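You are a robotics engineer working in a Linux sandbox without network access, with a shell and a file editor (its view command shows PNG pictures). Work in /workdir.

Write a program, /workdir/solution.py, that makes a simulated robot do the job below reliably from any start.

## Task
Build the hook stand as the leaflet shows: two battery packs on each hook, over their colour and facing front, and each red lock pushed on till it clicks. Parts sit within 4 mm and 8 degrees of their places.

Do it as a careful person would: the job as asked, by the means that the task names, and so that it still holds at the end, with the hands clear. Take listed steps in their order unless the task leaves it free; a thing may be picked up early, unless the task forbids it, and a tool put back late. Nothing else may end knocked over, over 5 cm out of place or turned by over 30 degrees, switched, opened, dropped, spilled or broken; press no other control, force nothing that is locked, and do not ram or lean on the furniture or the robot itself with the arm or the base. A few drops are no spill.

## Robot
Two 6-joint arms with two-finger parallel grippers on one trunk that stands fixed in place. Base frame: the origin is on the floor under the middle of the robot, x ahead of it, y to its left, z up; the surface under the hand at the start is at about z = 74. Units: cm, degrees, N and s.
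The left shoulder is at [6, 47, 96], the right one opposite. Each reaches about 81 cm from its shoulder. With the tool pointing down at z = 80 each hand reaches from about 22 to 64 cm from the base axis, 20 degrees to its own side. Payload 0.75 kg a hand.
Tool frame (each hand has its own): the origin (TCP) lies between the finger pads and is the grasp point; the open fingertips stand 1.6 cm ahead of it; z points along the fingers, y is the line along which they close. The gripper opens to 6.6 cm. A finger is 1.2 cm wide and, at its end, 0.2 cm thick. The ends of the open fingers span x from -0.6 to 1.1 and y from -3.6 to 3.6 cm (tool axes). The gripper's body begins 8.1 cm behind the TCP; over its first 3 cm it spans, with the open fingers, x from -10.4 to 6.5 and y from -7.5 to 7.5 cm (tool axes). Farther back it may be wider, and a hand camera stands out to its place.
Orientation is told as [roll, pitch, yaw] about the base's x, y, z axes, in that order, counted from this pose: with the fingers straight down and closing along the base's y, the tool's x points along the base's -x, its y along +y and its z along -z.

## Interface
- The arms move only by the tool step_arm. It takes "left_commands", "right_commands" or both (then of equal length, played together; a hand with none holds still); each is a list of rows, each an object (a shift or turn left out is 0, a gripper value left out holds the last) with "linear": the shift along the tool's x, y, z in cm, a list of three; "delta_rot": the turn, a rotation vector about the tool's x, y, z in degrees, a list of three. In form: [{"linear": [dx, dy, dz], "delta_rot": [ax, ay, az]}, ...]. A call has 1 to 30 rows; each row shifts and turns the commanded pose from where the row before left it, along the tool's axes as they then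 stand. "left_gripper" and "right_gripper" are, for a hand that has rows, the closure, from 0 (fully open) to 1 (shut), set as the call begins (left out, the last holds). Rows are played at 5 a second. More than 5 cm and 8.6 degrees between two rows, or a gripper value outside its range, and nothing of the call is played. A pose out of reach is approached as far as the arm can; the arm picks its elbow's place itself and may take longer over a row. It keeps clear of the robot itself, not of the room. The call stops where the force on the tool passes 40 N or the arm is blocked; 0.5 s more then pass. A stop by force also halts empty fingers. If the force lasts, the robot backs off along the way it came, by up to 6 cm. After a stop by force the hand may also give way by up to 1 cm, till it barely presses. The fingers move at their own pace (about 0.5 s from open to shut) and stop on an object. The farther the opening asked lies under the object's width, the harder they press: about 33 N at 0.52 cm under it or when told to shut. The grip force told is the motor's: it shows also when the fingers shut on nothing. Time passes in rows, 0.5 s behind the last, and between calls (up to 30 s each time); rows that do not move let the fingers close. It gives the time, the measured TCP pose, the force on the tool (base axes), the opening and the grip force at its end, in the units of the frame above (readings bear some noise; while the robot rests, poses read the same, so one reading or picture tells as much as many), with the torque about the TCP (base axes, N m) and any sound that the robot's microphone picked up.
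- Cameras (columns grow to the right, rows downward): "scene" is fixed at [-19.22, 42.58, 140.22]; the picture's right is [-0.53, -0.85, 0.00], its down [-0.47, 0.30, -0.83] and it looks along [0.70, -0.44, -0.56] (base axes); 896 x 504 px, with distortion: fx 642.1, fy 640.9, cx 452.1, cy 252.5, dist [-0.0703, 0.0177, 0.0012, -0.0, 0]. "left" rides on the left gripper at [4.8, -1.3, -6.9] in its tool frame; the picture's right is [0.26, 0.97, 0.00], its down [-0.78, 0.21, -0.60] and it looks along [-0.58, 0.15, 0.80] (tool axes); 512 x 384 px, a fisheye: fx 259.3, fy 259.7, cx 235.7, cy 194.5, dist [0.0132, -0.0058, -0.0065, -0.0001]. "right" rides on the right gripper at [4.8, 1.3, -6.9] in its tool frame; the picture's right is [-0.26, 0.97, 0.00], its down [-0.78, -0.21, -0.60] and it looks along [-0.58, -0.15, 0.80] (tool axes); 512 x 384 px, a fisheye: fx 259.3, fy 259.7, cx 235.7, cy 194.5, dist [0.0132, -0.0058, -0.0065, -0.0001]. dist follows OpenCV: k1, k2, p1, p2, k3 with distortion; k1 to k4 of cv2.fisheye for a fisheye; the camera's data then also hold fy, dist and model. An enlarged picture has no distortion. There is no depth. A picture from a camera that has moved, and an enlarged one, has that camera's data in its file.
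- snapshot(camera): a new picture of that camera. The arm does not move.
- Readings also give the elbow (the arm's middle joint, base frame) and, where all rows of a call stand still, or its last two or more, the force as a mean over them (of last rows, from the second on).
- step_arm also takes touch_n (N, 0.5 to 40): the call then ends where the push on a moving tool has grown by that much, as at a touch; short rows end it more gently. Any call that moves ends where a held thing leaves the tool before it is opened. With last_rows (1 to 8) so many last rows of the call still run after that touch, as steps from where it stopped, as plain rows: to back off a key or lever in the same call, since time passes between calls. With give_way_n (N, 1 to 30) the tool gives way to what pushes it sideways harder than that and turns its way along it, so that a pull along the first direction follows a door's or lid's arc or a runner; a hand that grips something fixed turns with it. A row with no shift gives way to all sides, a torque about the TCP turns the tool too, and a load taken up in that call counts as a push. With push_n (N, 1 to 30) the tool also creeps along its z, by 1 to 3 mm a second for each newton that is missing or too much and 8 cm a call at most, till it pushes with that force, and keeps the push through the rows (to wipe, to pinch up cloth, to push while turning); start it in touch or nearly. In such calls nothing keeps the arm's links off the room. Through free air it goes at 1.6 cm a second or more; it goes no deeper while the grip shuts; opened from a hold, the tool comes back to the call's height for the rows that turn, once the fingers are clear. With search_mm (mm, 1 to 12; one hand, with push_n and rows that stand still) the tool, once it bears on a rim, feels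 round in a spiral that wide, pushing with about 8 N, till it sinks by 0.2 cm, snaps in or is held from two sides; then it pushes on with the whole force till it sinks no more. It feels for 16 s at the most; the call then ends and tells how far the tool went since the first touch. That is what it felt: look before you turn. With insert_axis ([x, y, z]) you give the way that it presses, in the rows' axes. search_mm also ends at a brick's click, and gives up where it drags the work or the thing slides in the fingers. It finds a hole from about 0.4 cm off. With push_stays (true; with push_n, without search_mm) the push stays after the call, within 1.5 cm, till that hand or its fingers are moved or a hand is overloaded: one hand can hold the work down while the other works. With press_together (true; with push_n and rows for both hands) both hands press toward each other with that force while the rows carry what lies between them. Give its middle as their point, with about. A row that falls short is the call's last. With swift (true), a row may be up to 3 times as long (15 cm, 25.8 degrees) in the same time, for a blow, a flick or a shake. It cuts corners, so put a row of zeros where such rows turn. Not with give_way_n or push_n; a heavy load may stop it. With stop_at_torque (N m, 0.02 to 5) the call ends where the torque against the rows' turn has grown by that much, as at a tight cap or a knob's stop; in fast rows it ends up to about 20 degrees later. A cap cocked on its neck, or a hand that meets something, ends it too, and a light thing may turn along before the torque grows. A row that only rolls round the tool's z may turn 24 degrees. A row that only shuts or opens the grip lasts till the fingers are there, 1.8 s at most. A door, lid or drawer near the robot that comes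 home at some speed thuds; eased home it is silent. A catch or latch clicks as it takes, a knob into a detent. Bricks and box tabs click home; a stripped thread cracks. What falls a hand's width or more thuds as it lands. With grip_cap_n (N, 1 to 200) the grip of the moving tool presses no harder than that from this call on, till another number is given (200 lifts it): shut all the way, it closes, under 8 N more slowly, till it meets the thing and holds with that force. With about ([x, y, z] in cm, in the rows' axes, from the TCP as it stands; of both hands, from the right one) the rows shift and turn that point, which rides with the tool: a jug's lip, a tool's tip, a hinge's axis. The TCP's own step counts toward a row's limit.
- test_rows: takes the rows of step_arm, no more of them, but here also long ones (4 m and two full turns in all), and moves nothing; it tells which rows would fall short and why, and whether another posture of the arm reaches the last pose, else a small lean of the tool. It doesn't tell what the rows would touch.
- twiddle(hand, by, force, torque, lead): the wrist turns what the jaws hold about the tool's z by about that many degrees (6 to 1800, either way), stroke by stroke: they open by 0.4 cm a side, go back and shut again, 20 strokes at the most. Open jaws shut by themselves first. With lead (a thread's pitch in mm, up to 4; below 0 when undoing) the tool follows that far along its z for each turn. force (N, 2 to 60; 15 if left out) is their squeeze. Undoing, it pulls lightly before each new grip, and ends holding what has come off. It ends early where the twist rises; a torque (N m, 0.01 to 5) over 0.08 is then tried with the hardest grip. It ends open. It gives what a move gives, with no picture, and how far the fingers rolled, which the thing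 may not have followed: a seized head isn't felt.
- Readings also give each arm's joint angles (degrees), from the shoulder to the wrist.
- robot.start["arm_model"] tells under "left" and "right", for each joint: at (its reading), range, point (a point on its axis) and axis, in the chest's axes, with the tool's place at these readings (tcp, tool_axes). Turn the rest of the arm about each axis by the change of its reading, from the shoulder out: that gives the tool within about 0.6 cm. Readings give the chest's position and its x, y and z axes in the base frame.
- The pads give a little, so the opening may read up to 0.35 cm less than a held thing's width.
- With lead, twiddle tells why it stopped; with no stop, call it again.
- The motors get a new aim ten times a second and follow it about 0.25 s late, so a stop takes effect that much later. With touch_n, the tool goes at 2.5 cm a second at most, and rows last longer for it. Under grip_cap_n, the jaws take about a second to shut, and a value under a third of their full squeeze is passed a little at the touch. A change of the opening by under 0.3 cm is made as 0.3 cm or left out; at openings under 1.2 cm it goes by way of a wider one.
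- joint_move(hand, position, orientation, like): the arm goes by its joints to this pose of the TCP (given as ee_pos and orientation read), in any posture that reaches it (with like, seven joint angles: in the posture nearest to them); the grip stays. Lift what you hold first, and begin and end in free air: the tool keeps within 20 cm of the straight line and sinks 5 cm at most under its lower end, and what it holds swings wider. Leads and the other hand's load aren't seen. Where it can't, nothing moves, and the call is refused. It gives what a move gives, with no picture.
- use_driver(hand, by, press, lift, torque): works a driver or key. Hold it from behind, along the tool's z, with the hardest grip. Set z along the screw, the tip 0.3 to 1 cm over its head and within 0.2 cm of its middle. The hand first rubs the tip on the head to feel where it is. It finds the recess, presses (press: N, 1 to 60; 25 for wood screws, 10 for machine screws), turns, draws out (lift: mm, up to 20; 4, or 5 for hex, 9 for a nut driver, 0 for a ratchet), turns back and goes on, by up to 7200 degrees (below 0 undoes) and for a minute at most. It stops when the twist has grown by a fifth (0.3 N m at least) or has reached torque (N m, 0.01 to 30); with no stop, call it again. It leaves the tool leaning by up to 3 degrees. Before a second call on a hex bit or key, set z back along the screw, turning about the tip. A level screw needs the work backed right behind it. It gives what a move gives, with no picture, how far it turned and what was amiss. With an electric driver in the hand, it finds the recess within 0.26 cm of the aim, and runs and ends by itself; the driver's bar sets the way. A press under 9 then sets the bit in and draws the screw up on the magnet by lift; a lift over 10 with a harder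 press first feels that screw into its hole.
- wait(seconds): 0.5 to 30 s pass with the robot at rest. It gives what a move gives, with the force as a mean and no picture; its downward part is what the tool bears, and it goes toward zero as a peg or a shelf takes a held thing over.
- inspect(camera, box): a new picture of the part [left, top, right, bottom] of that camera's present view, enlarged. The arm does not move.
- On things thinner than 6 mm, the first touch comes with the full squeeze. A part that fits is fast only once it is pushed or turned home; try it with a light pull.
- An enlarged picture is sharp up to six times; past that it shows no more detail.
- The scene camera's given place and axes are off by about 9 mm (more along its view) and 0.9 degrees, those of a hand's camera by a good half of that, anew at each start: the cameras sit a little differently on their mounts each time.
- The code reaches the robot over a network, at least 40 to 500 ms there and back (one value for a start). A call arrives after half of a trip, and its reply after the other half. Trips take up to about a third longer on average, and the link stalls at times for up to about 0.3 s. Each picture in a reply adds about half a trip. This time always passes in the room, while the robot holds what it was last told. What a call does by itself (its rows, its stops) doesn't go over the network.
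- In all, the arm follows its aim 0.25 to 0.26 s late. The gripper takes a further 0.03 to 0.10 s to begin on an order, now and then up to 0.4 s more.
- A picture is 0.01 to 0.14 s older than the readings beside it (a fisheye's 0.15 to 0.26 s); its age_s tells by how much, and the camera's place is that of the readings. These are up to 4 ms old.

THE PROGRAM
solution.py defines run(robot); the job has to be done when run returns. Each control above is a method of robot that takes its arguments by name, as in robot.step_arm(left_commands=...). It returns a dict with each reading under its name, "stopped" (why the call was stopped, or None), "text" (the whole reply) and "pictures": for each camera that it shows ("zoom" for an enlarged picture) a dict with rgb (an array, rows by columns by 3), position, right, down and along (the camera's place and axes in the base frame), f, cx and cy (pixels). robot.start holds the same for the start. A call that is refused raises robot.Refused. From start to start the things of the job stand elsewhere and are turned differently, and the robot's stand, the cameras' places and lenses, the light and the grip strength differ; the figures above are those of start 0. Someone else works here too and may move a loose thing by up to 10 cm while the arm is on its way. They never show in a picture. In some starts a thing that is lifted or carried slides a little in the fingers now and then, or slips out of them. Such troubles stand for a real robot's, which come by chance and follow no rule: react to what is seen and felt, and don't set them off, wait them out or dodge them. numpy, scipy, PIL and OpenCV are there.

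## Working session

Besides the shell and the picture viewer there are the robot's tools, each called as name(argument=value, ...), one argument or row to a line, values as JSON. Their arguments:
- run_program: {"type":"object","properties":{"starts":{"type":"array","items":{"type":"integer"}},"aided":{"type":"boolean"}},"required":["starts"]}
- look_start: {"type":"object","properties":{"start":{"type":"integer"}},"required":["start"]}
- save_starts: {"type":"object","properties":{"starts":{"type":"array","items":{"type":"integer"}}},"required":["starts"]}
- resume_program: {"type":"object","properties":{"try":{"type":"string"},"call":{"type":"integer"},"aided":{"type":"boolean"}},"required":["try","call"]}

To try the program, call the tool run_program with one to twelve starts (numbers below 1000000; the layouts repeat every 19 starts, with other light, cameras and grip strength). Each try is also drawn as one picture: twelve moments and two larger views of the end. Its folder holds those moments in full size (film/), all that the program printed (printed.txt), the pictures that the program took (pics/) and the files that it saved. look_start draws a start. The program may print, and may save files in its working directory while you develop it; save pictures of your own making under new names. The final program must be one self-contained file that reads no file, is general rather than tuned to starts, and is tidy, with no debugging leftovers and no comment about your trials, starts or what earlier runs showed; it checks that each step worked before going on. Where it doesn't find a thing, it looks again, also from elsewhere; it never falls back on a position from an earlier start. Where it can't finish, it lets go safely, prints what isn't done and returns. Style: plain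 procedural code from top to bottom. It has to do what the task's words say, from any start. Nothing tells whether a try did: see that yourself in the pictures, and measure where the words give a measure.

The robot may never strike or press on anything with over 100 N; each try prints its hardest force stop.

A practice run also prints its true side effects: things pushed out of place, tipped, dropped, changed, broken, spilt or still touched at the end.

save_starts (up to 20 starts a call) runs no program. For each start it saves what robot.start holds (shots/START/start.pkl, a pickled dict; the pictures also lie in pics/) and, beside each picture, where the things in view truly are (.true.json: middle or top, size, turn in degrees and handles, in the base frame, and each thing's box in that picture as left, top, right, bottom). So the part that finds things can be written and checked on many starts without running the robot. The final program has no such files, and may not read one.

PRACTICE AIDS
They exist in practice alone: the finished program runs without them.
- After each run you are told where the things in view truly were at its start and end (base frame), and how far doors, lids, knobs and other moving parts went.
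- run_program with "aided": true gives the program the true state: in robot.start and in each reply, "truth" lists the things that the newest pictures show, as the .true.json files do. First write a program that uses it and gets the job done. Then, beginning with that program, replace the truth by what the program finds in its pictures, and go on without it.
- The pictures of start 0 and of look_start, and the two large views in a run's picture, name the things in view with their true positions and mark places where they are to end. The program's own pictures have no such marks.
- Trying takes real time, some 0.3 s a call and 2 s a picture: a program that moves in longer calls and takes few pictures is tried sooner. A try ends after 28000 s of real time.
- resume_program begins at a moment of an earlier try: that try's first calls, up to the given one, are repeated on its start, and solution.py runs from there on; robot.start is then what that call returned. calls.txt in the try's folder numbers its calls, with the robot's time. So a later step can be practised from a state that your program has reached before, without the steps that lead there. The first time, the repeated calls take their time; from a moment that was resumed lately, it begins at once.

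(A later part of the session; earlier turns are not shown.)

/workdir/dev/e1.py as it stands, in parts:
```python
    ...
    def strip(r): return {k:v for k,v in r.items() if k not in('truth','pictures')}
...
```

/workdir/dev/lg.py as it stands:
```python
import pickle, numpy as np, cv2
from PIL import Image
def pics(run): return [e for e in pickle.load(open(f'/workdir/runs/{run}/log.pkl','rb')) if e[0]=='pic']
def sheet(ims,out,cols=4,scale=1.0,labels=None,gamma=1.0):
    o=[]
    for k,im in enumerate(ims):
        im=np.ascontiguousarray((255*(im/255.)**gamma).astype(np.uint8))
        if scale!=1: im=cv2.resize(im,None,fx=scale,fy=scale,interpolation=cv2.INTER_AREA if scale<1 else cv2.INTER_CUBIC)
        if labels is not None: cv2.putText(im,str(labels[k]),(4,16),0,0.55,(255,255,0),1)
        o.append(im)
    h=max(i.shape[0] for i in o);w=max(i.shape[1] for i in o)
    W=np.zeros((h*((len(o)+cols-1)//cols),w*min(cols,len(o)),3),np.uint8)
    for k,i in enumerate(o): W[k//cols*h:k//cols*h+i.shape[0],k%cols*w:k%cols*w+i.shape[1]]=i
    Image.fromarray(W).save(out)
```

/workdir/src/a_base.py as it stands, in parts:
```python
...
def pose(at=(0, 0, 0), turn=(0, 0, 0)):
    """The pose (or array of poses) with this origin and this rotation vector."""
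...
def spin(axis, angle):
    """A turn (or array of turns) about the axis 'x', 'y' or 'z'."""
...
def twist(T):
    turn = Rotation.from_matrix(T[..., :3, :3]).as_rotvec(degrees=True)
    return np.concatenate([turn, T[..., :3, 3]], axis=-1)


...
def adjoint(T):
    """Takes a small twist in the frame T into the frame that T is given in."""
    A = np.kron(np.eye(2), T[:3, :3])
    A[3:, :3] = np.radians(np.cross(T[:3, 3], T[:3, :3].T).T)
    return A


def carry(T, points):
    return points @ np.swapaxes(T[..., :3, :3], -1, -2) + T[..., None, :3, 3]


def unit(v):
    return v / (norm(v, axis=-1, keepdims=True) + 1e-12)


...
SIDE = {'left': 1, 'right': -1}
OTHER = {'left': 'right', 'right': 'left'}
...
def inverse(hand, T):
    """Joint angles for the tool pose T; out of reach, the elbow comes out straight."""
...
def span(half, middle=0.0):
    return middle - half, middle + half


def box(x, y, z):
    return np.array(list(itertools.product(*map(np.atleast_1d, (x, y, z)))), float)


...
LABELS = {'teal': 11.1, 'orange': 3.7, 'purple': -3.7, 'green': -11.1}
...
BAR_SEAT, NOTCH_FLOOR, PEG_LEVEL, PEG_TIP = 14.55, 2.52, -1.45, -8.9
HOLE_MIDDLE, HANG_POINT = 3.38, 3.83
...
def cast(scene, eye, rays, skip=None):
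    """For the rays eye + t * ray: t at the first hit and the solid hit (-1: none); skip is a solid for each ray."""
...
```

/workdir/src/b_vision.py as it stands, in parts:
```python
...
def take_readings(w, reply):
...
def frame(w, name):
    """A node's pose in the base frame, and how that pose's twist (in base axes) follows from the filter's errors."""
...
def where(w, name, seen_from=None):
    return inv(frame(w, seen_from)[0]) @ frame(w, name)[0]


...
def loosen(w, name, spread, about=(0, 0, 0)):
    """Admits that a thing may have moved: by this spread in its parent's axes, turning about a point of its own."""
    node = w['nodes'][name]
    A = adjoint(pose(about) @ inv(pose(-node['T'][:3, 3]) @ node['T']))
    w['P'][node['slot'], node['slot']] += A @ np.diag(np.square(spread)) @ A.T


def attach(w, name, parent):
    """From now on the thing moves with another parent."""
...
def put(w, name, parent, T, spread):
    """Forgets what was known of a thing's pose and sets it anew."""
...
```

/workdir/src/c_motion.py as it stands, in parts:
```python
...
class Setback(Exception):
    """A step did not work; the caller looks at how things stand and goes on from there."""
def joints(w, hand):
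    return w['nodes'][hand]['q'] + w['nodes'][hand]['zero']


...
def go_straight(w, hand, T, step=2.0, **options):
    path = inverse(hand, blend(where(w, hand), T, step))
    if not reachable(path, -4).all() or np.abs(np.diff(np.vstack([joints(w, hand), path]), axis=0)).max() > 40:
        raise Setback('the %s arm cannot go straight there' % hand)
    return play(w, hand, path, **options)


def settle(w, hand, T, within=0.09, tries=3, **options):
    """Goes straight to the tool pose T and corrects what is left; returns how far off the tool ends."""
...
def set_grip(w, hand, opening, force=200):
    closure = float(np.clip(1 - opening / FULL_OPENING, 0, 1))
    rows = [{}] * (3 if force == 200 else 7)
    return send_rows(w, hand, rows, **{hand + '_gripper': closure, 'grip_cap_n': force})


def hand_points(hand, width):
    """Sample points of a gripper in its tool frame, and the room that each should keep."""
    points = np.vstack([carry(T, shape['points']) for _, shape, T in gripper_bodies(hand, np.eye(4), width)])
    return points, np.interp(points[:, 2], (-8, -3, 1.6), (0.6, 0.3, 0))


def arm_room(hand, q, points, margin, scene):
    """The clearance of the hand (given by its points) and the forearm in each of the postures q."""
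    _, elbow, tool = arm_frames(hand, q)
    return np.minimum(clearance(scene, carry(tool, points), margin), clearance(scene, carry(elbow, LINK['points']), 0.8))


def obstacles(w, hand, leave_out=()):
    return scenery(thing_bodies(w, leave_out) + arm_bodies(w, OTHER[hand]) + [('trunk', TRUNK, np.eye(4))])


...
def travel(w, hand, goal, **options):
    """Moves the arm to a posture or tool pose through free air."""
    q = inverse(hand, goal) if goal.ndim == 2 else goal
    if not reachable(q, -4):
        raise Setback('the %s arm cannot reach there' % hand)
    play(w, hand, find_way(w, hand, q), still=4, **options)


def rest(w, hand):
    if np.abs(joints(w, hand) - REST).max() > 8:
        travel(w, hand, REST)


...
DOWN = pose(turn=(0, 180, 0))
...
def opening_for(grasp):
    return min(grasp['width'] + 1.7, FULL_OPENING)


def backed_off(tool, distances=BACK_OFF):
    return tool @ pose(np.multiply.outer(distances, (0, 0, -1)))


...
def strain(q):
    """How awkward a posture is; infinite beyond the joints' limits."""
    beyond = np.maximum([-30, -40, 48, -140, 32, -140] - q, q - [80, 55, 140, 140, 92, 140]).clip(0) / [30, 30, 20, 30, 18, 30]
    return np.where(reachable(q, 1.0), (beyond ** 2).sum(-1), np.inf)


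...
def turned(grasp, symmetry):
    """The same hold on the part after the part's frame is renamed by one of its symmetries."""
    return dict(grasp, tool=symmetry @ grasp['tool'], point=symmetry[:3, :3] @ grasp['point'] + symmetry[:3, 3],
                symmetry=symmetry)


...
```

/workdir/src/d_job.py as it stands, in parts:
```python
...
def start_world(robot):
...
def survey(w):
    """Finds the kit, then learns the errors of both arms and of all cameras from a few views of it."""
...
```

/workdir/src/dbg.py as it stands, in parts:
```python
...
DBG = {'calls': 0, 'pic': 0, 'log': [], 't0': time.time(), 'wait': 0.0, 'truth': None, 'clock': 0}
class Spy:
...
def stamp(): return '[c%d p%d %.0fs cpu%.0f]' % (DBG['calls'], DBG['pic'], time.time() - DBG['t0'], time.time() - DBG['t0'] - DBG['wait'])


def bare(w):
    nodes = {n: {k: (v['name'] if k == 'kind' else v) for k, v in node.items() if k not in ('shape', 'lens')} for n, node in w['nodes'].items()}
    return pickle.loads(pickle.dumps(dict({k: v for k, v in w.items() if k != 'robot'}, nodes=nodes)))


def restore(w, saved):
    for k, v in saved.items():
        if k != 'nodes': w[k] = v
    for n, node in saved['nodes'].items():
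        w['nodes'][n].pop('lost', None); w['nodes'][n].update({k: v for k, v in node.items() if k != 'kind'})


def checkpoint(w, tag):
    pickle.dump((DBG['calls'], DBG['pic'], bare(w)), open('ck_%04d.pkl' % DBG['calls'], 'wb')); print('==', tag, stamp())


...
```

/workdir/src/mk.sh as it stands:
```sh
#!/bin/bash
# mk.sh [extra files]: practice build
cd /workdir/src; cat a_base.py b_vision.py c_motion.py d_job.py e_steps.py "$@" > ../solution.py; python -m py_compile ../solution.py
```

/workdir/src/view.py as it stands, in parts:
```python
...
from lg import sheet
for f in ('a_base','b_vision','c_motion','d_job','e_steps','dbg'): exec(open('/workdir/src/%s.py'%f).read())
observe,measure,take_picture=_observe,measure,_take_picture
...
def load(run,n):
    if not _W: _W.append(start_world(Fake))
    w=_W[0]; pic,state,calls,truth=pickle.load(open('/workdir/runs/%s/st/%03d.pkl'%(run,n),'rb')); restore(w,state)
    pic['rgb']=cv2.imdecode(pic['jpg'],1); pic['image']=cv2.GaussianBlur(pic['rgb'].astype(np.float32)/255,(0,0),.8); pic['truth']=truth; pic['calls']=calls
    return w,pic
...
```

View /tmp/a.png

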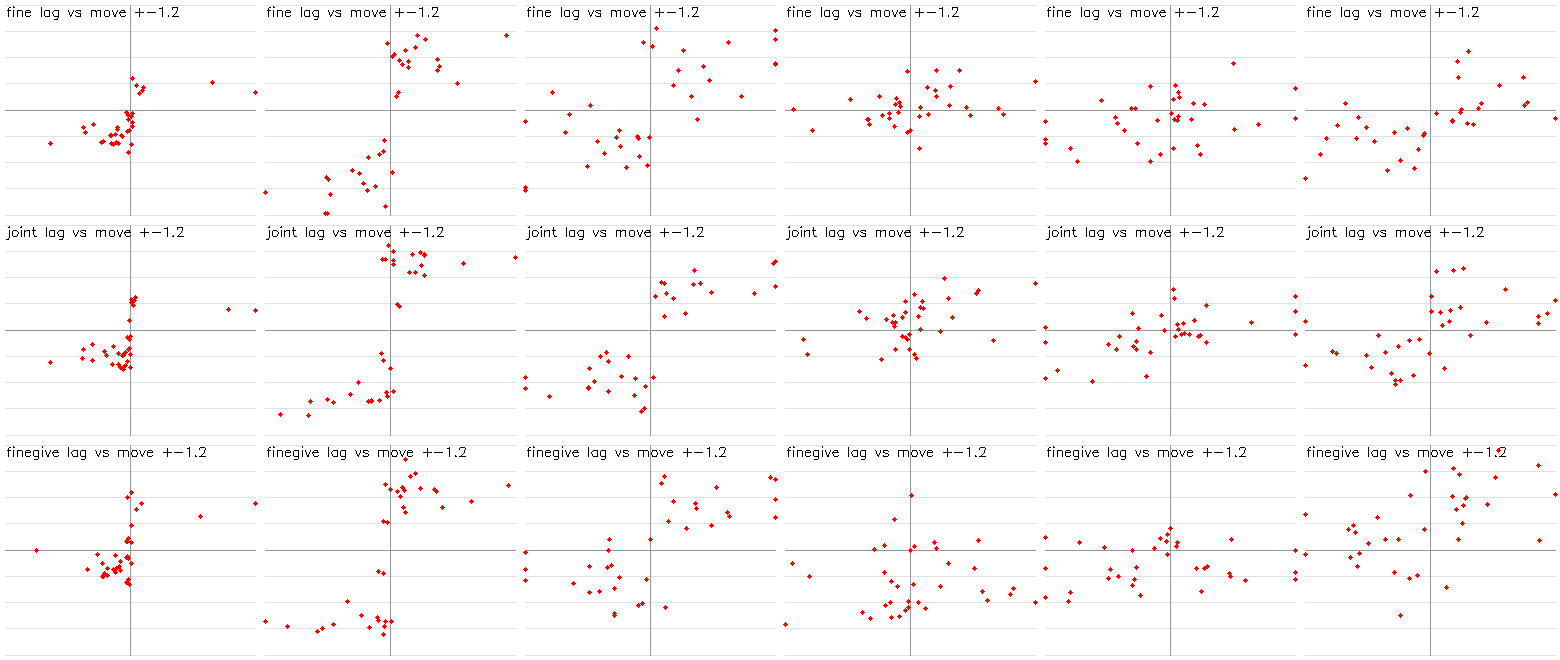

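```bash
cd /workdir/src
cat > e_steps.py <<'E'


# ---------------------------------------------------------------- looking

def points_of(w, *names):
    return np.vstack([carry(where(w, name), w['nodes'][name]['shape']['points']) for name in names])


def around(w, name, centre, half):
    return carry(where(w, name), box(*[span(half, c) for c in centre]))


def look(w, eye, *names, points=None):
    """Corrects the estimate by a picture of these things; returns the first one's support (None: not in view)."""
    picture = take_picture(w, eye, points_of(w, *names) if points is None else points)
    return observe(w, picture, names).get(names[0])


def confirm(w, eye, *names, **options):
    support = look(w, eye, *names, **options)
    if support is not None and support < 0.6:
        raise Setback('the %s is not where it was thought to be' % names[0])


def share_seen(scene, eye, points):
    return (cast(scene, eye, points - eye)[0] > 1 - 1.0 / norm(points - eye, axis=1)).mean()


def aim_camera(w, hand, points, distance, unlike=(), leave_out=()):
    """Moves a hand to where its camera has a free view of the points, from a side unlike these directions."""
    target = (points.min(0) + points.max(0)) / 2
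    angles = box(np.arange(-90, 91, 22.5), np.arange(0, 76, 15), (0, 90, 180, 270))
    tools = (pose(target) @ spin('z', angles[:, 0]) @ spin('y', -angles[:, 1]) @ DOWN @ spin('z', angles[:, 2])
             @ pose((-3.5, 0, -distance)))
    q, eyes = inverse(hand, tools), (tools @ w['nodes'][hand + ' camera']['T'])[:, :3, 3]
    costs = strain(q) + np.abs(q - joints(w, hand)).max(1) / 200
    for direction in unlike:
        costs += 2 * (unit(target - eyes) @ unit(direction)) ** 4
    hiding, scene = obstacles(w, hand, leave_out), obstacles(w, hand)
    some = points[::max(len(points) // 30, 1)]
    for k in np.nonzero(costs < costs.min() + 4)[0]:
        costs[k] += 4 * (1 - share_seen(hiding, eyes[k], some)) - 4
    for k in np.argsort(costs)[:min(40, np.isfinite(costs).sum())]:
        if arm_room(hand, q[k:k + 1], *hand_points(hand, w['nodes'][hand]['width']), scene)[0] > 1.5:
            return travel(w, hand, q[k])
    raise Setback('the %s hand finds no place to look from' % hand)


def view_of(w, eye, name):
    return where(w, name)[:3, 3] - where(w, eye + ' camera')[:3, 3]


# ---------------------------------------------------------------- handling parts

SQUEEZE = {'bar': 200, 'hook': 200, 'lock': 200, 'pack': 8}


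def rename_frame(w, name, symmetry):
    """Describes a part by its frame turned by one of its symmetries."""
    node = w['nodes'][name]
    F = np.eye(len(w['P']))
    F[node['slot'], node['slot']] = adjoint(symmetry)
    w['P'] = F @ w['P'] @ F.T
    node['T'] = node['T'] @ inv(symmetry)


def may_have_slid(w, name, amount=1.0):
    """Admits that a held part may have turned or shifted between the pads."""
    hand = w['nodes'][name]['parent']
    loosen(w, name, amount * np.array([1, 2.5, 1, 0.15, 0.04, 0.15]), w['nodes'][hand]['grasp']['point'])


def let_go(w, hand, name, parent):
    """Opens the hand, leaves the part with its new parent and backs off."""
    attach(w, name, parent)
    set_grip(w, hand, opening_for(w['nodes'][hand]['grasp']))
    go_straight(w, hand, backed_off(where(w, hand)), step=1.0)


def take(w, hand, name, grasp):
    """Closes the hand on a part that rests somewhere or that the other hand holds."""
    node = w['nodes'][name]
    giver = node['parent'] if node['parent'] in SIDE else None
    set_grip(w, hand, opening_for(grasp))
    travel(w, hand, backed_off(where(w, name) @ grasp['tool']))
    loosen(w, name, (0.3, 0.3, 1.5, 0.2, 0.2, 0.05))
    for distance in (2.0, 0):
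        confirm(w, hand, name)
        settle(w, hand, backed_off(where(w, name) @ grasp['tool'], distance), within=0.4 if distance else 0.2, step=1.0)
    confirm(w, hand, name)
    if norm((where(w, hand, name) - grasp['tool'])[:3, 3]) > 0.2:
        settle(w, hand, where(w, name) @ grasp['tool'], within=0.15)
    set_grip(w, hand, 0, SQUEEZE[node['kind']['name']])
    if not -0.5 < w['nodes'][hand]['width'] - grasp['width'] < 0.3:
        set_grip(w, hand, opening_for(grasp))
        go_straight(w, hand, backed_off(where(w, hand)))
        raise Setback('the %s hand missed the %s' % (hand, name))
    w['nodes'][hand]['grasp'] = grasp
    if giver:
        let_go(w, giver, name, hand)
    put(w, name, hand, inv(grasp['tool']), np.zeros(6))
    loosen(w, name, (2, 2, 2, 0.15, 0.1, 0.15), grasp['point'])
    if not giver:
        go_straight(w, hand, pose((0, 0, 3.2)) @ where(w, hand), step=0.8)
    confirm(w, hand, name)
    if giver:
        rest(w, giver)


def fetch(w, name, way):
    """Gets the part into a hand that can take it along its way; returns that hand."""
    for _ in range(5):
        chain = plan(w, name, way)[1]
        if chain is None:
            raise Setback('no hand can take the %s to its place' % name)
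        holder = w['nodes'][name]['parent']
        if holder not in SIDE:
            rest(w, OTHER[chain[0][0]])
            take(w, chain[0][0], name, chain[0][1])
        elif len(chain) > 1:
            hand, grasp, part = chain[1]
            travel(w, holder, part @ inv(w['nodes'][name]['T']))
            may_have_slid(w, name)
            confirm(w, holder, name)
            take(w, hand, name, grasp)
        else:
            symmetry = inv(chain[0][1]['symmetry'])
            rename_frame(w, name, symmetry)
            w['nodes'][holder]['grasp'] = turned(chain[0][1], symmetry)
            return holder
    raise Setback('the %s goes from hand to hand in vain' % name)


def tool_for(w, name, base, goal):
    """The tool pose that gives the held part this pose in the base's frame."""
    return where(w, base) @ goal @ inv(w['nodes'][name]['T'])


def misses(w, name, base, goal, points):
    """How far these points of the part are from where the goal pose has them, in the base's axes."""
    return carry(where(w, name, base), np.array(points, float)) - carry(goal, np.array(points, float))


def ease(w, hand, T, most=8.0, within=0.17):
    """Moves gently to the tool pose T, pushing with about so many N at most; True if it got there."""
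    arm = w['nodes'][hand]
    drift = arm['drift']
    for _ in range(5):
        reply = go_straight(w, hand, T, step=0.5, pace=0.6)
        there = norm((where(w, hand) - T)[:3, 3]) < within
        if there or norm(reply[hand + '_mean force']) > most:
            break
    arm['drift'] = drift
    return there


def line_up(w, name, base, goal, keys, across, eyes, points=None):
    """Looks and corrects till the held part's key points are where the goal has them, across the way in."""
    hand = w['nodes'][name]['parent']
    for _ in range(2):
        for eye in eyes:
            look(w, eye, name, base, points=points)
        for _ in range(4):
            off = np.abs(misses(w, name, base, goal, keys)).max(0)
            if off[across].max() < 0.1 and off.max() < 0.25:
                break
            go_straight(w, hand, tool_for(w, name, base, goal), step=0.7, pace=1.0)
E
cat > f_fit.py <<'E'


# ---------------------------------------------------------------- fitting parts

def fit_bar(w, name, base, goal):
    ends = [(0, -16, 0), (0, 16, 0)]
    way = pose([(0, 0, 3.6), (0, 0, 2.5), (0, 0, 1.3), (0, 0, -0.1)]) @ goal
    hand = fetch(w, name, where(w, base) @ way)
    travel(w, hand, tool_for(w, name, base, pose((0, 0, 1)) @ way[0]))
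    may_have_slid(w, name)
    points = carry(where(w, base) @ goal, box(span(1), span(17), (0, 7)))
    aim_camera(w, OTHER[hand], points, 18, [view_of(w, eye, name) for eye in (hand, 'scene')] + [np.array([0, 1, 0]), np.array([0, 0, 1])], [name, base])
    eyes = (hand, OTHER[hand], 'scene')
    for eye in eyes:
        look(w, eye, name, base, points=points)
    for _ in range(4):
        settle(w, hand, tool_for(w, name, base, way[0]), within=0.3)
        line_up(w, name, base, way[1], ends, [0, 1], eyes, points)
        print('lined', misses(w, name, base, way[1], ends).ravel())
        there = ease(w, hand, tool_for(w, name, base, way[2]))
        may_have_slid(w, name)
        for eye in eyes:
            look(w, eye, name, base, points=points)
        print('entered', there, misses(w, name, base, way[2], ends).ravel(), DBG['last'].get(hand + '_mean force'))
        if np.abs(misses(w, name, base, way[2], ends)).max() < 0.4:
            break
    else:
        raise Setback('the crossbar does not enter the slots')
    print('seated', ease(w, hand, tool_for(w, name, base, way[3]), 6), misses(w, name, base, goal, ends).ravel(), DBG['last'].get(hand + '_mean force'))
    let_go(w, hand, name, base)
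    loosen(w, name, (1, 1, 0.5, 0.1, 0.15, 0.3))
    for eye in eyes:
        look(w, eye, name, base, points=points)
    print('final', misses(w, name, base, goal, ends).ravel())


def fit_hook(w, name, base, goal):
    clip = [(0, -1.2, -2), (0, 1.2, -2)]
    way = pose([(-0.3, 0, 3.6), (-0.3, 0, 2.7), (-0.3, 0, 2.05), (0.1, 0, 2.05), (0, 0, 1), (0, 0, -0.1)]) @ goal
    hand = fetch(w, name, where(w, base) @ way)
    rest(w, OTHER[hand])
    travel(w, hand, tool_for(w, name, base, pose((0, 0, 0.7)) @ way[0]))
    may_have_slid(w, name)
    points = around(w, base, goal[:3, 3] + [-1, 0, 1], 4.5)
    eyes = (hand, 'scene')
    for eye in eyes:
        look(w, eye, name, base, points=points)
    for _ in range(4):
        settle(w, hand, tool_for(w, name, base, way[0]), within=0.3)
        line_up(w, name, base, way[1], clip, [0, 1], eyes, points)
        print('lined', misses(w, name, base, way[1], clip).ravel())
        for k in (2, 3, 4):
            there = ease(w, hand, tool_for(w, name, base, way[k]), 5)
            print('  step', k, there, misses(w, name, base, way[k], clip).ravel(), DBG['last'].get(hand + '_mean force'))
        may_have_slid(w, name)
        for eye in eyes:
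            look(w, eye, name, base, points=points)
        print('entered', there, misses(w, name, base, way[4], clip).ravel())
        if np.abs(misses(w, name, base, way[4], clip)).max() < 0.35:
            break
    else:
        raise Setback('the %s does not go over the crossbar' % name)
    print('seated', ease(w, hand, tool_for(w, name, base, way[5]), 6), misses(w, name, base, goal, clip).ravel(), DBG['last'].get(hand + '_mean force'))
    let_go(w, hand, name, base)
    loosen(w, name, (1, 2, 2, 0.1, 0.15, 0.2))
    for eye in eyes:
        look(w, eye, name, base, points=points_of(w, name))
    print('final', twist(inv(goal) @ where(w, name, base)))


def fit_pack(w, name, base, goal):
    hole = [(0, 0, HOLE_MIDDLE)]
    lift, x = HANG_POINT - HOLE_MIDDLE, goal[0, 3]
    way = pose([(PEG_TIP - 1.5 - x, 0, lift), (PEG_TIP - 0.45 - x, 0, lift), (PEG_TIP + 1.0 - x, 0, lift), (0, 0, lift), (0, 0, 0.08)]) @ goal
    hand = fetch(w, name, where(w, base) @ way)
    rest(w, OTHER[hand])
    travel(w, hand, tool_for(w, name, base, pose((-1, 0, 0)) @ way[0]))
    may_have_slid(w, name)
    points = around(w, base, (-6, 0, -2), 5.5)
    eyes = (hand, 'scene')
    for eye in eyes:
        look(w, eye, name, base, points=points)
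    for _ in range(4):
        settle(w, hand, tool_for(w, name, base, way[0]), within=0.3)
        line_up(w, name, base, way[1], hole, [1, 2], eyes, points)
        print('lined', misses(w, name, base, way[1], hole).ravel())
        there = ease(w, hand, tool_for(w, name, base, way[2]), 4)
        may_have_slid(w, name)
        for eye in eyes:
            look(w, eye, name, base, points=points)
        print('entered', there, misses(w, name, base, way[2], hole).ravel())
        if np.abs(misses(w, name, base, way[2], hole)).max() < 0.4:
            break
    else:
        raise Setback('the %s does not go onto its hook' % name)
    for k in (3, 4):
        there = ease(w, hand, tool_for(w, name, base, way[k]), 5)
        may_have_slid(w, name, 0.5)
        look(w, hand, name, base, points=points)
        print('  step', k, there, misses(w, name, base, way[k], hole).ravel())
    let_go(w, hand, name, base)
    loosen(w, name, (2, 3, 3, 0.15, 0.1, 0.1), (0, 0, HANG_POINT))
    for eye in eyes:
        look(w, eye, name, base, points=points_of(w, name))
    print('final', twist(inv(goal) @ where(w, name, base)))


def steps_of_job():
    hooks = ['hook %d' % (k + 1) for k in range(4)]
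    steps = [(fit_bar, 'crossbar', 'stand', pose((0, 0, BAR_SEAT)))]
    steps += [(fit_hook, hook, 'crossbar', pose((0, y, NOTCH_FLOOR))) for hook, y in zip(hooks, LABELS.values())]
    for turn, x in ((1, -3.1), (2, -5.5)):
        steps += [(fit_pack, '%s pack %d' % (colour, turn), hook, pose((x, 0, PEG_LEVEL - HANG_POINT))) for hook, colour in zip(hooks, LABELS)]
    return steps
E
sed -i 's/e_steps.py "/e_steps.py f_fit.py "/' mk.sh; sed -i "s/'e_steps','dbg'/'e_steps','f_fit','dbg'/" view.py
python - <<'E'
s=open('dbg.py').read()
s=s.replace("""    pickle.dump((DBG['calls'], DBG['pic'], bare(w)), open(""","""    pickle.dump((DBG['calls'], DBG['pic'], bare(w), {n: v['lens'] for n, v in w['nodes'].items() if 'lens' in v}, tag), open(""")
s+='''

def resumed(robot, path):
    class Fake: start = pickle.load(open('/workdir/shots/0/start.pkl', 'rb'))
    w = start_world(Fake); DBG['calls'], DBG['pic'], state, lenses, tag = pickle.load(open(path, 'rb')); restore(w, state)
    for n, lens in lenses.items(): w['nodes'][n]['lens'] = lens
    w['robot'] = Spy(robot); take_readings(w, robot.start)
    return w, tag


_plan = plan


def desc(chain):
    if chain is None: return 'NONE'
    o = []
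    for h, g, m in chain:
        o.append('%s pt%s z%s y%s' % (h[0], g['point'].round(1).tolist(), g['tool'][:3, 2].round(1).tolist(), np.abs(g['tool'][:3, 1]).round(1).tolist()) + ('' if m is None else ' @%s' % m[:3, 3].round().tolist()))
    return ' > '.join(o).replace('.0', '').replace(', ', ',').replace('-0,', '0,').replace('-0]', '0]')


def plan(w, name, *a, **k):
    r = _plan(w, name, *a, **k); print('plan', name, '%.1f' % r[0], desc(r[1]), 'width %.2f' % w['nodes'][r[1][0][0]]['width'] if r[1] else '', stamp()); return r
'''
open('dbg.py','w').write(s)
E
cat > x_b.py <<'E'


def run(robot):
    if 'pictures' in robot.start and len(robot.start['pictures']) == 3:
        w = start_world(Spy(robot)); survey(w); checkpoint(w, 'survey'); todo = steps_of_job()
    else:
        w, tag = resumed(robot, open('/workdir/src/resume.txt').read().strip()); todo = steps_of_job()
        todo = todo[(['survey'] + [s[1] for s in todo]).index(tag):]
    for fit_it, name, base, goal in todo[:int(open('/workdir/src/count.txt').read())]:
        fit_it(w, name, base, goal); checkpoint(w, name)
E
echo 7 > count.txt; ./mk.sh dbg.py x_b.py
```

```text
(no output)
```

run_program(
  starts=[0],
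)

```text
start 0: the program ran to its end; ended at 424 s after 281 calls; force stops 0; side effects: none; picture: runs/015_start0/film.png
truly, at the start (base frame, cm): notched crossbar middle [35.8, -5.0, 76.3], turned -90.0 degrees; display hook middle [55.3, -27.2, 79.5], turned -90.0 degrees; battery pack middle [59.3, 34.5, 79.5], turned -90.0 degrees; battery pack middle [48.3, 17.3, 79.5], turned -90.0 degrees; display hook middle [55.3, -33.0, 79.5], turned -90.0 degrees; battery pack middle [59.3, 25.9, 79.5], turned -90.0 degrees; battery pack middle [37.3, 34.5, 79.5], turned -90.0 degrees; display hook middle [55.3, -38.8, 79.5], turned -90.0 degrees; battery pack middle [48.3, 25.9, 79.5], turned -90.0 degrees; battery pack middle [37.3, 17.3, 79.5], turned -90.0 degrees; display hook middle [55.3, -44.6, 79.5], turned -90.0 degrees; battery pack middle [59.3, 17.3, 79.5], turned -90.0 degrees; battery pack middle [48.3, 34.5, 79.5], turned -90.0 degrees; stop lock middle [42.3, -27.2, 75.7], turned -90.0 degrees; stop lock middle [42.3, -33.0, 75.7], turned -90.0 degrees; stop lock middle [42.3, -38.8, 75.7], turned -90.0 degrees
truly, at the end (base frame, cm): notched crossbar middle [55.3, -4.9, 90.9], turned -90.0 degrees; display hook middle [51.2, 6.1, 90.9], turned -90.0 degrees; battery pack middle [59.3, 34.5, 79.5], turned -90.0 degrees; battery pack middle [52.3, 6.1, 86.4], turned -90.0 degrees; display hook middle [51.2, -1.2, 90.9], turned -90.0 degrees; battery pack middle [59.3, 25.9, 79.5], turned -90.0 degrees; battery pack middle [52.2, -1.1, 86.4], turned -91.0 degrees; display hook middle [51.2, -8.6, 90.9], turned -90.0 degrees; battery pack middle [48.3, 25.9, 79.5], turned -90.0 degrees; battery pack middle [37.3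, 17.3, 79.5], turned -90.0 degrees; display hook middle [51.2, -16.0, 90.9], turned -90.0 degrees; battery pack middle [59.3, 17.3, 79.5], turned -90.0 degrees; battery pack middle [48.3, 34.5, 79.5], turned -90.0 degrees; stop lock middle [42.3, -27.2, 75.7], turned -90.0 degrees; stop lock middle [42.3, -33.0, 75.7], turned -90.0 degrees; stop lock middle [42.3, -38.8, 75.7], turned -90.0 degrees
-0.05]
  step 2 True [ 0.1  -0.09  0.07  0.11 -0.09  0.07] [-2.84, -3.76, 1.37]
  step 3 True [-0.05  0.09  0.09 -0.04  0.09  0.09] [-4.96, -4.27, -0.65]
  step 4 True [ 0.01  0.09 -0.03  0.02  0.09 -0.04] [0.37, 0.05, 1.03]
entered True [-0.    0.12 -0.08  0.    0.12 -0.08]
seated True [0.   0.04 0.02 0.   0.04 0.02] [-0.1, 1.29, 3.22]
final [ 1.04  1.01 -0.3  -0.03  0.02  0.06]
== hook 2 [c150 p65 169s cpu12]
plan hook 3 0.3 r pt[-2.6,0,-1.4] z[0.6,-0.3,-0.7] y[0,0.9,0.4] width 2.12 [c150 p65 169s cpu13]
plan hook 3 0.2 r pt[-2.6,0,-1.4] z[0.6,-0.3,-0.8] y[0,0.9,0.4] width 0.31 [c161 p69 179s cpu14]
lined [0.11 0.26 0.06 0.09 0.26 0.07]
  step 2 True [-0.02 -0.03 -0.04 -0.02 -0.03 -0.04] [0.53, 1.22, 1.65]
  step 3 True [-0.01 -0.12 -0.11 -0.01 -0.12 -0.12] [-2.95, -3.39, -0.48]
  step 4 True [ 0.05 -0.14 -0.09  0.05 -0.14 -0.1 ] [-2.11, -5.26, -0.42]
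entered True [ 0.04 -0.13 -0.09  0.03 -0.13 -0.09]
seated True [ 0.04 -0.09 -0.06  0.03 -0.09 -0.06] [0.99, 0.4, 2.46]
final [ 0.71 -0.5   1.13  0.03 -0.08 -0.09]
== hook 3 [c186 p79 206s cpu15]
plan hook 4 0.3 r pt[-2.6,0,-1.4] z[0.4,-0.3,-0.8] y[0,0.9,0.4] width 2.09 [c186 p79 206s cpu15]
plan hook 4 0.2 r pt[-2.6,0,-1.4] z[0.4,-0.4,-0.8] y[0,0.9,0.4] width 0.27 [c196 p83 214s cpu16]
lined [-0.03 -0.03 -0.23 -0.03 -0.03 -0.23]
  step 2 True [-0.05 -0.12  0.06 -0.04 -0.12  0.06] [0.72, 1.11, 1.7]
  step 3 True [-0.05 -0.03  0.07 -0.05 -0.03  0.06] [-3.88, -2.94, -0.73]
  step 4 True [ 0.06  0.01 -0.03  0.05  0.01 -0.03] [-1.29, -0.58, 0.21]
entered True [ 0.02  0.04 -0.06  0.01  0.04 -0.06]
seated True [-0.01 -0.05  0.03 -0.   -0.05  0.05] [1.34, 0.24, 1.21]
final [ 0.18 -1.47  1.02 -0.07  0.1   0.09]
== hook 4 [c218 p93 237s cpu18]
plan teal pack 1 0.0 l pt[0,0,3.4] z[0.5,0,-0.9] y[0,1,0] width 6.58 [c218 p93 237s cpu18]
plan teal pack 1 0.0 l pt[0,0,3.4] z[0.5,0,-0.9] y[0,1,0] width 5.58 [c231 p97 250s cpu19]
lined [-0.1  -0.02  0.02]
entered True [0.04 0.1  0.05]
  step 3 True [-0.01  0.03 -0.04]
  step 4 True [ 0.02 -0.01 -0.06]
final [-0.38  0.26  0.17  0.   -0.03 -0.16]
== teal pack 1 [c251 p109 270s cpu21]
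plan orange pack 1 2.3 l pt[0,0,3.4] z[0.7,0,-0.7] y[0,1,0] width 6.58 [c251 p109 271s cpu21]
plan orange pack 1 1.5 l pt[0,0,3.4] z[0.7,0,-0.7] y[0,1,0] width 5.58 [c261 p113 281s cpu22]
lined [-0.09  0.07 -0.03]
entered True [-0.1  -0.11  0.1 ]
  step 3 True [-0.2  -0.04  0.03]
  step 4 False [-0.07 -0.1   0.17]
final [-0.33  1.2  -0.39 -0.05 -0.07 -0.15]
== orange pack 1 [c281 p125 306s cpu24]
```

```bash
cd /workdir; head -32 runs/015_start0/printed.txt | cut -c1-150; python src/view.py 015_start0 fit 0.8 4 94 96 97 98 102 104 107 108 >/dev/null; sed -n '94,109p' runs/015_start0/fits.txt | cut -c1-200
```

```text
== survey [c27 p9 30s cpu3]
plan crossbar 1.6 r pt[0,-7.4,1.4] z[0,0.5,-0.9] y[1,0,0] width 6.60 [c27 p9 30s cpu3]
plan crossbar 1.5 r pt[0,-7.4,1.4] z[0,0.5,-0.9] y[1,0,0] width 0.94 [c37 p13 39s cpu4]
lined [ 0.05 -0.03 -0.09  0.08 -0.03 -0.03]
entered True [ 0.02  0.03 -0.15  0.03  0.03  0.48] None
lined [ 0.04 -0.06 -0.    0.05 -0.06 -0.04]
entered True [-0.06 -0.11  0.06 -0.03 -0.11 -0.16] None
seated True [-0.01  0.06 -0.02  0.03  0.06  0.03] [1.45, -0.1, 0.56]
final [-0.01  0.03 -0.01  0.01  0.03  0.04]
== crossbar [c78 p37 81s cpu7]
plan hook 1 2.8 r pt[-4.2,0,-1.4] z[0.7,0.3,-0.6] y[0,0.9,0.4] width 2.74 [c78 p37 81s cpu7]
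plan hook 1 1.1 r pt[-4.2,0,-1.4] z[0.7,0.2,-0.6] y[0,0.9,0.4] width 0.32 [c90 p41 95s cpu8]
lined [0.06 0.04 0.1  0.07 0.04 0.12]
  step 2 True [-0.05  0.02  0.06 -0.05  0.02  0.07] [0.6, 0.52, 1.33]
  step 3 True [-0.06  0.06  0.05 -0.07  0.06  0.04] [-3.89, -5.45, -0.09]
  step 4 True [ 0.03 -0.03  0.06  0.02 -0.03  0.06] [0.83, 0.97, 1.11]
entered True [0.05 0.   0.01 0.04 0.   0.03]
seated True [-0.   -0.1   0.03  0.   -0.1   0.04] [-4.17, -6.64, 1.11]
final [ 0.18  1.32 -0.52  0.09 -0.13 -0.01]
== hook 1 [c116 p51 123s cpu9]
plan hook 2 0.9 r pt[-2.6,0,-1.4] z[0.4,0.3,-0.8] y[0,0.9,0.4] width 2.11 [c116 p51 123s cpu10]
plan hook 2 0.2 r pt[-2.6,0,-1.4] z[0.4,0.4,-0.8] y[0,0.9,0.4] width 0.31 [c127 p55 137s cpu11]
lined [ 0.03 -0.07 -0.06  0.02 -0.07 -0.05]
  step 2 True [ 0.1  -0.09  0.07  0.11 -0.09  0.07] [-2.84, -3.76, 1.37]
  step 3 True [-0.05  0.09  0.09 -0.04  0.09  0.09] [-4.96, -4.27, -0.65]
  step 4 True [ 0.01  0.09 -0.03  0.02  0.09 -0.04] [0.37, 0.05, 1.03]
entered True [-0.    0.12 -0.08  0.    0.12 -0.08]
seated True [0.   0.04 0.02 0.   0.04 0.02] [-0.1, 1.29, 3.22]
final [ 1.04  1.01 -0.3  -0.03  0.02  0.06]
== hook 2 [c150 p65 169s cpu12]
plan hook 3 0.3 r pt[-2.6,0,-1.4] z[0.6,-0.3,-0.7] y[0,0.9,0.4] width 2.12 [c150 p65 169s cpu13]
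plan hook 3 0.2 r pt[-2.6,0,-1.4] z[0.6,-0.3,-0.8] y[0,0.9,0.4] width 0.31 [c161 p69 179s cpu14]
p94 left: stand 47 0.97 (0.1,0.11); teal1 64 0.99 (0.3,0.09)
p95 left: stand 49 0.98 (0.0,0.02); teal1 66 0.94 (0.1,0.02)
p96 left: stand 55 0.98 (0.1,0.10); teal1 88 0.96 (0.1,0.02)
p97 left: stand 59 0.98 (0.0,0.04); teal1 86 0.97 (0.7,0.10)
p98 left: kit 50 0.97 (0.0,0.05); stand 126 0.97 (0.1,0.03); crossbar 28 0.90 (0.0,0.05); hook2 54 0.72 (0.2,0.06); purple2 12 0.97 (0.0,0.00); green2 35 0.98 (0.1,0.02); orange2 13 0.97 (0.0,0.01); h
p99 scene: kit 16 0.96 (0.0,0.00); stand 106 0.98 (0.1,0.02); hook4 26 0.75 (0.1,0.01); teal1 37 1.00 (1.7,0.14)
p100 left: kit 52 0.97 (0.0,0.01); stand 120 0.99 (0.1,0.02); crossbar 37 0.86 (0.1,0.04); hook2 56 0.68 (0.3,0.03); hook3 14 0.85 (0.5,0.02); purple2 11 0.97 (0.1,0.01); green2 33 0.98 (0.1,0.01); or
p101 scene: kit 19 0.91 (0.0,0.00); stand 111 0.98 (0.1,0.02); hook4 33 0.67 (0.1,0.01); teal1 33 0.99 (0.3,0.02)
p102 left: kit 55 0.96 (0.0,0.01); stand 124 0.99 (0.0,0.01); crossbar 40 0.91 (0.1,0.02); hook2 57 0.69 (0.3,0.01); hook3 13 0.78 (0.3,0.02); purple2 11 0.96 (0.1,0.01); green2 25 0.98 (0.0,0.01); or
p103 scene: kit 19 0.96 (0.0,0.00); stand 111 0.98 (0.1,0.01); crossbar 9 0.96 (0.0,0.01); hook4 35 0.71 (0.1,0.00); teal1 34 1.00 (0.1,0.01)
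p104 left: kit 30 0.94 (0.0,0.01); stand 116 0.98 (0.0,0.00); crossbar 56 0.90 (0.1,0.02); hook2 51 0.68 (0.2,0.00); hook3 19 0.79 (0.3,0.02); purple2 11 0.96 (0.1,0.01); green2 22 1.00 (0.0,0.01); or
p105 scene: kit 19 0.96 (0.0,0.00); stand 118 0.98 (0.1,0.01); crossbar 16 0.95 (0.0,0.00); hook3 14 0.89 (0.3,0.02); hook4 37 0.70 (0.1,0.00); teal1 32 0.97 (0.4,0.03)
p106 left: kit 66 0.98 (0.0,0.02); stand 79 0.95 (0.1,0.02); crossbar 53 0.92 (0.1,0.04); hook2 31 0.58 (0.1,0.03); hook3 12 0.81 (0.1,0.03); green2 17 0.99 (0.1,0.00); orange2 13 0.98 (0.0,0.00); hoo
p107 left: kit 61 0.98 (0.0,0.01); stand 76 0.98 (0.1,0.02); crossbar 53 0.94 (0.1,0.04); hook2 34 0.59 (0.1,0.01); hook3 10 0.85 (0.1,0.02); green2 18 0.99 (0.0,0.01); orange2 13 0.97 (0.1,0.02); hoo
p108 left: stand 27 0.98 (0.1,0.03); crossbar 32 0.89 (0.0,0.03); hook1 112 0.69 (0.8,0.05); teal1 66 0.98 (0.4,0.16)
p109 scene: kit 21 0.96 (0.0,0.01); stand 90 0.97 (0.0,0.01); hook1 33 0.85 (0.6,0.03); teal1 89 0.91 (0.1,0.03)
```

View /tmp/a.png

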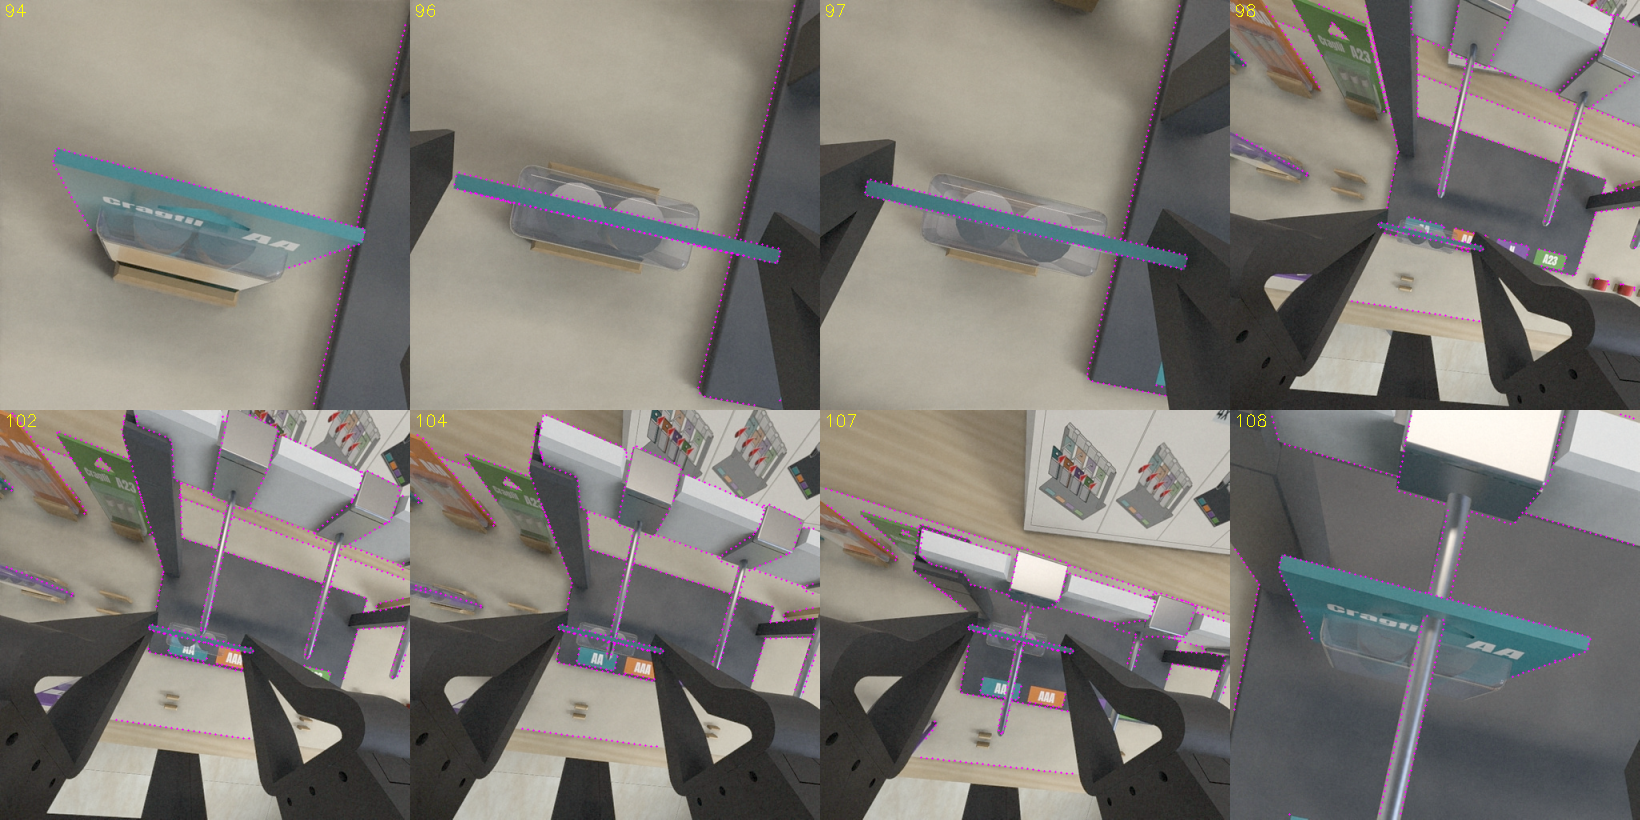

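```bash
cd /workdir; python src/view.py 015_start0 fit 0.9 2 51 65 89 109 | cut -c1-200
```

```text
51 kit 46 0.96 (0.0,0.00); stand 101 0.94 (0.1,0.00); crossbar 43 0.86 (0.0,0.01); hook1 70 0.79 (1.1,0.09); green2 16 0.91 (0.1,0.01)
65 kit 64 0.97 (0.0,0.01); stand 77 0.98 (0.0,0.01); crossbar 98 0.89 (0.0,0.01); hook1 72 0.72 (0.2,0.03); hook2 72 0.76 (0.9,0.05)
89 kit 62 0.96 (0.0,0.00); stand 43 0.96 (0.1,0.01); crossbar 61 0.92 (0.0,0.02); hook2 48 0.77 (0.1,0.01); hook3 62 0.74 (0.4,0.02); hook4 24 0.83 (0.4,0.01)
109 kit 21 0.96 (0.0,0.01); stand 90 0.97 (0.0,0.01); hook1 33 0.85 (0.6,0.03); teal1 89 0.91 (0.1,0.03)
```

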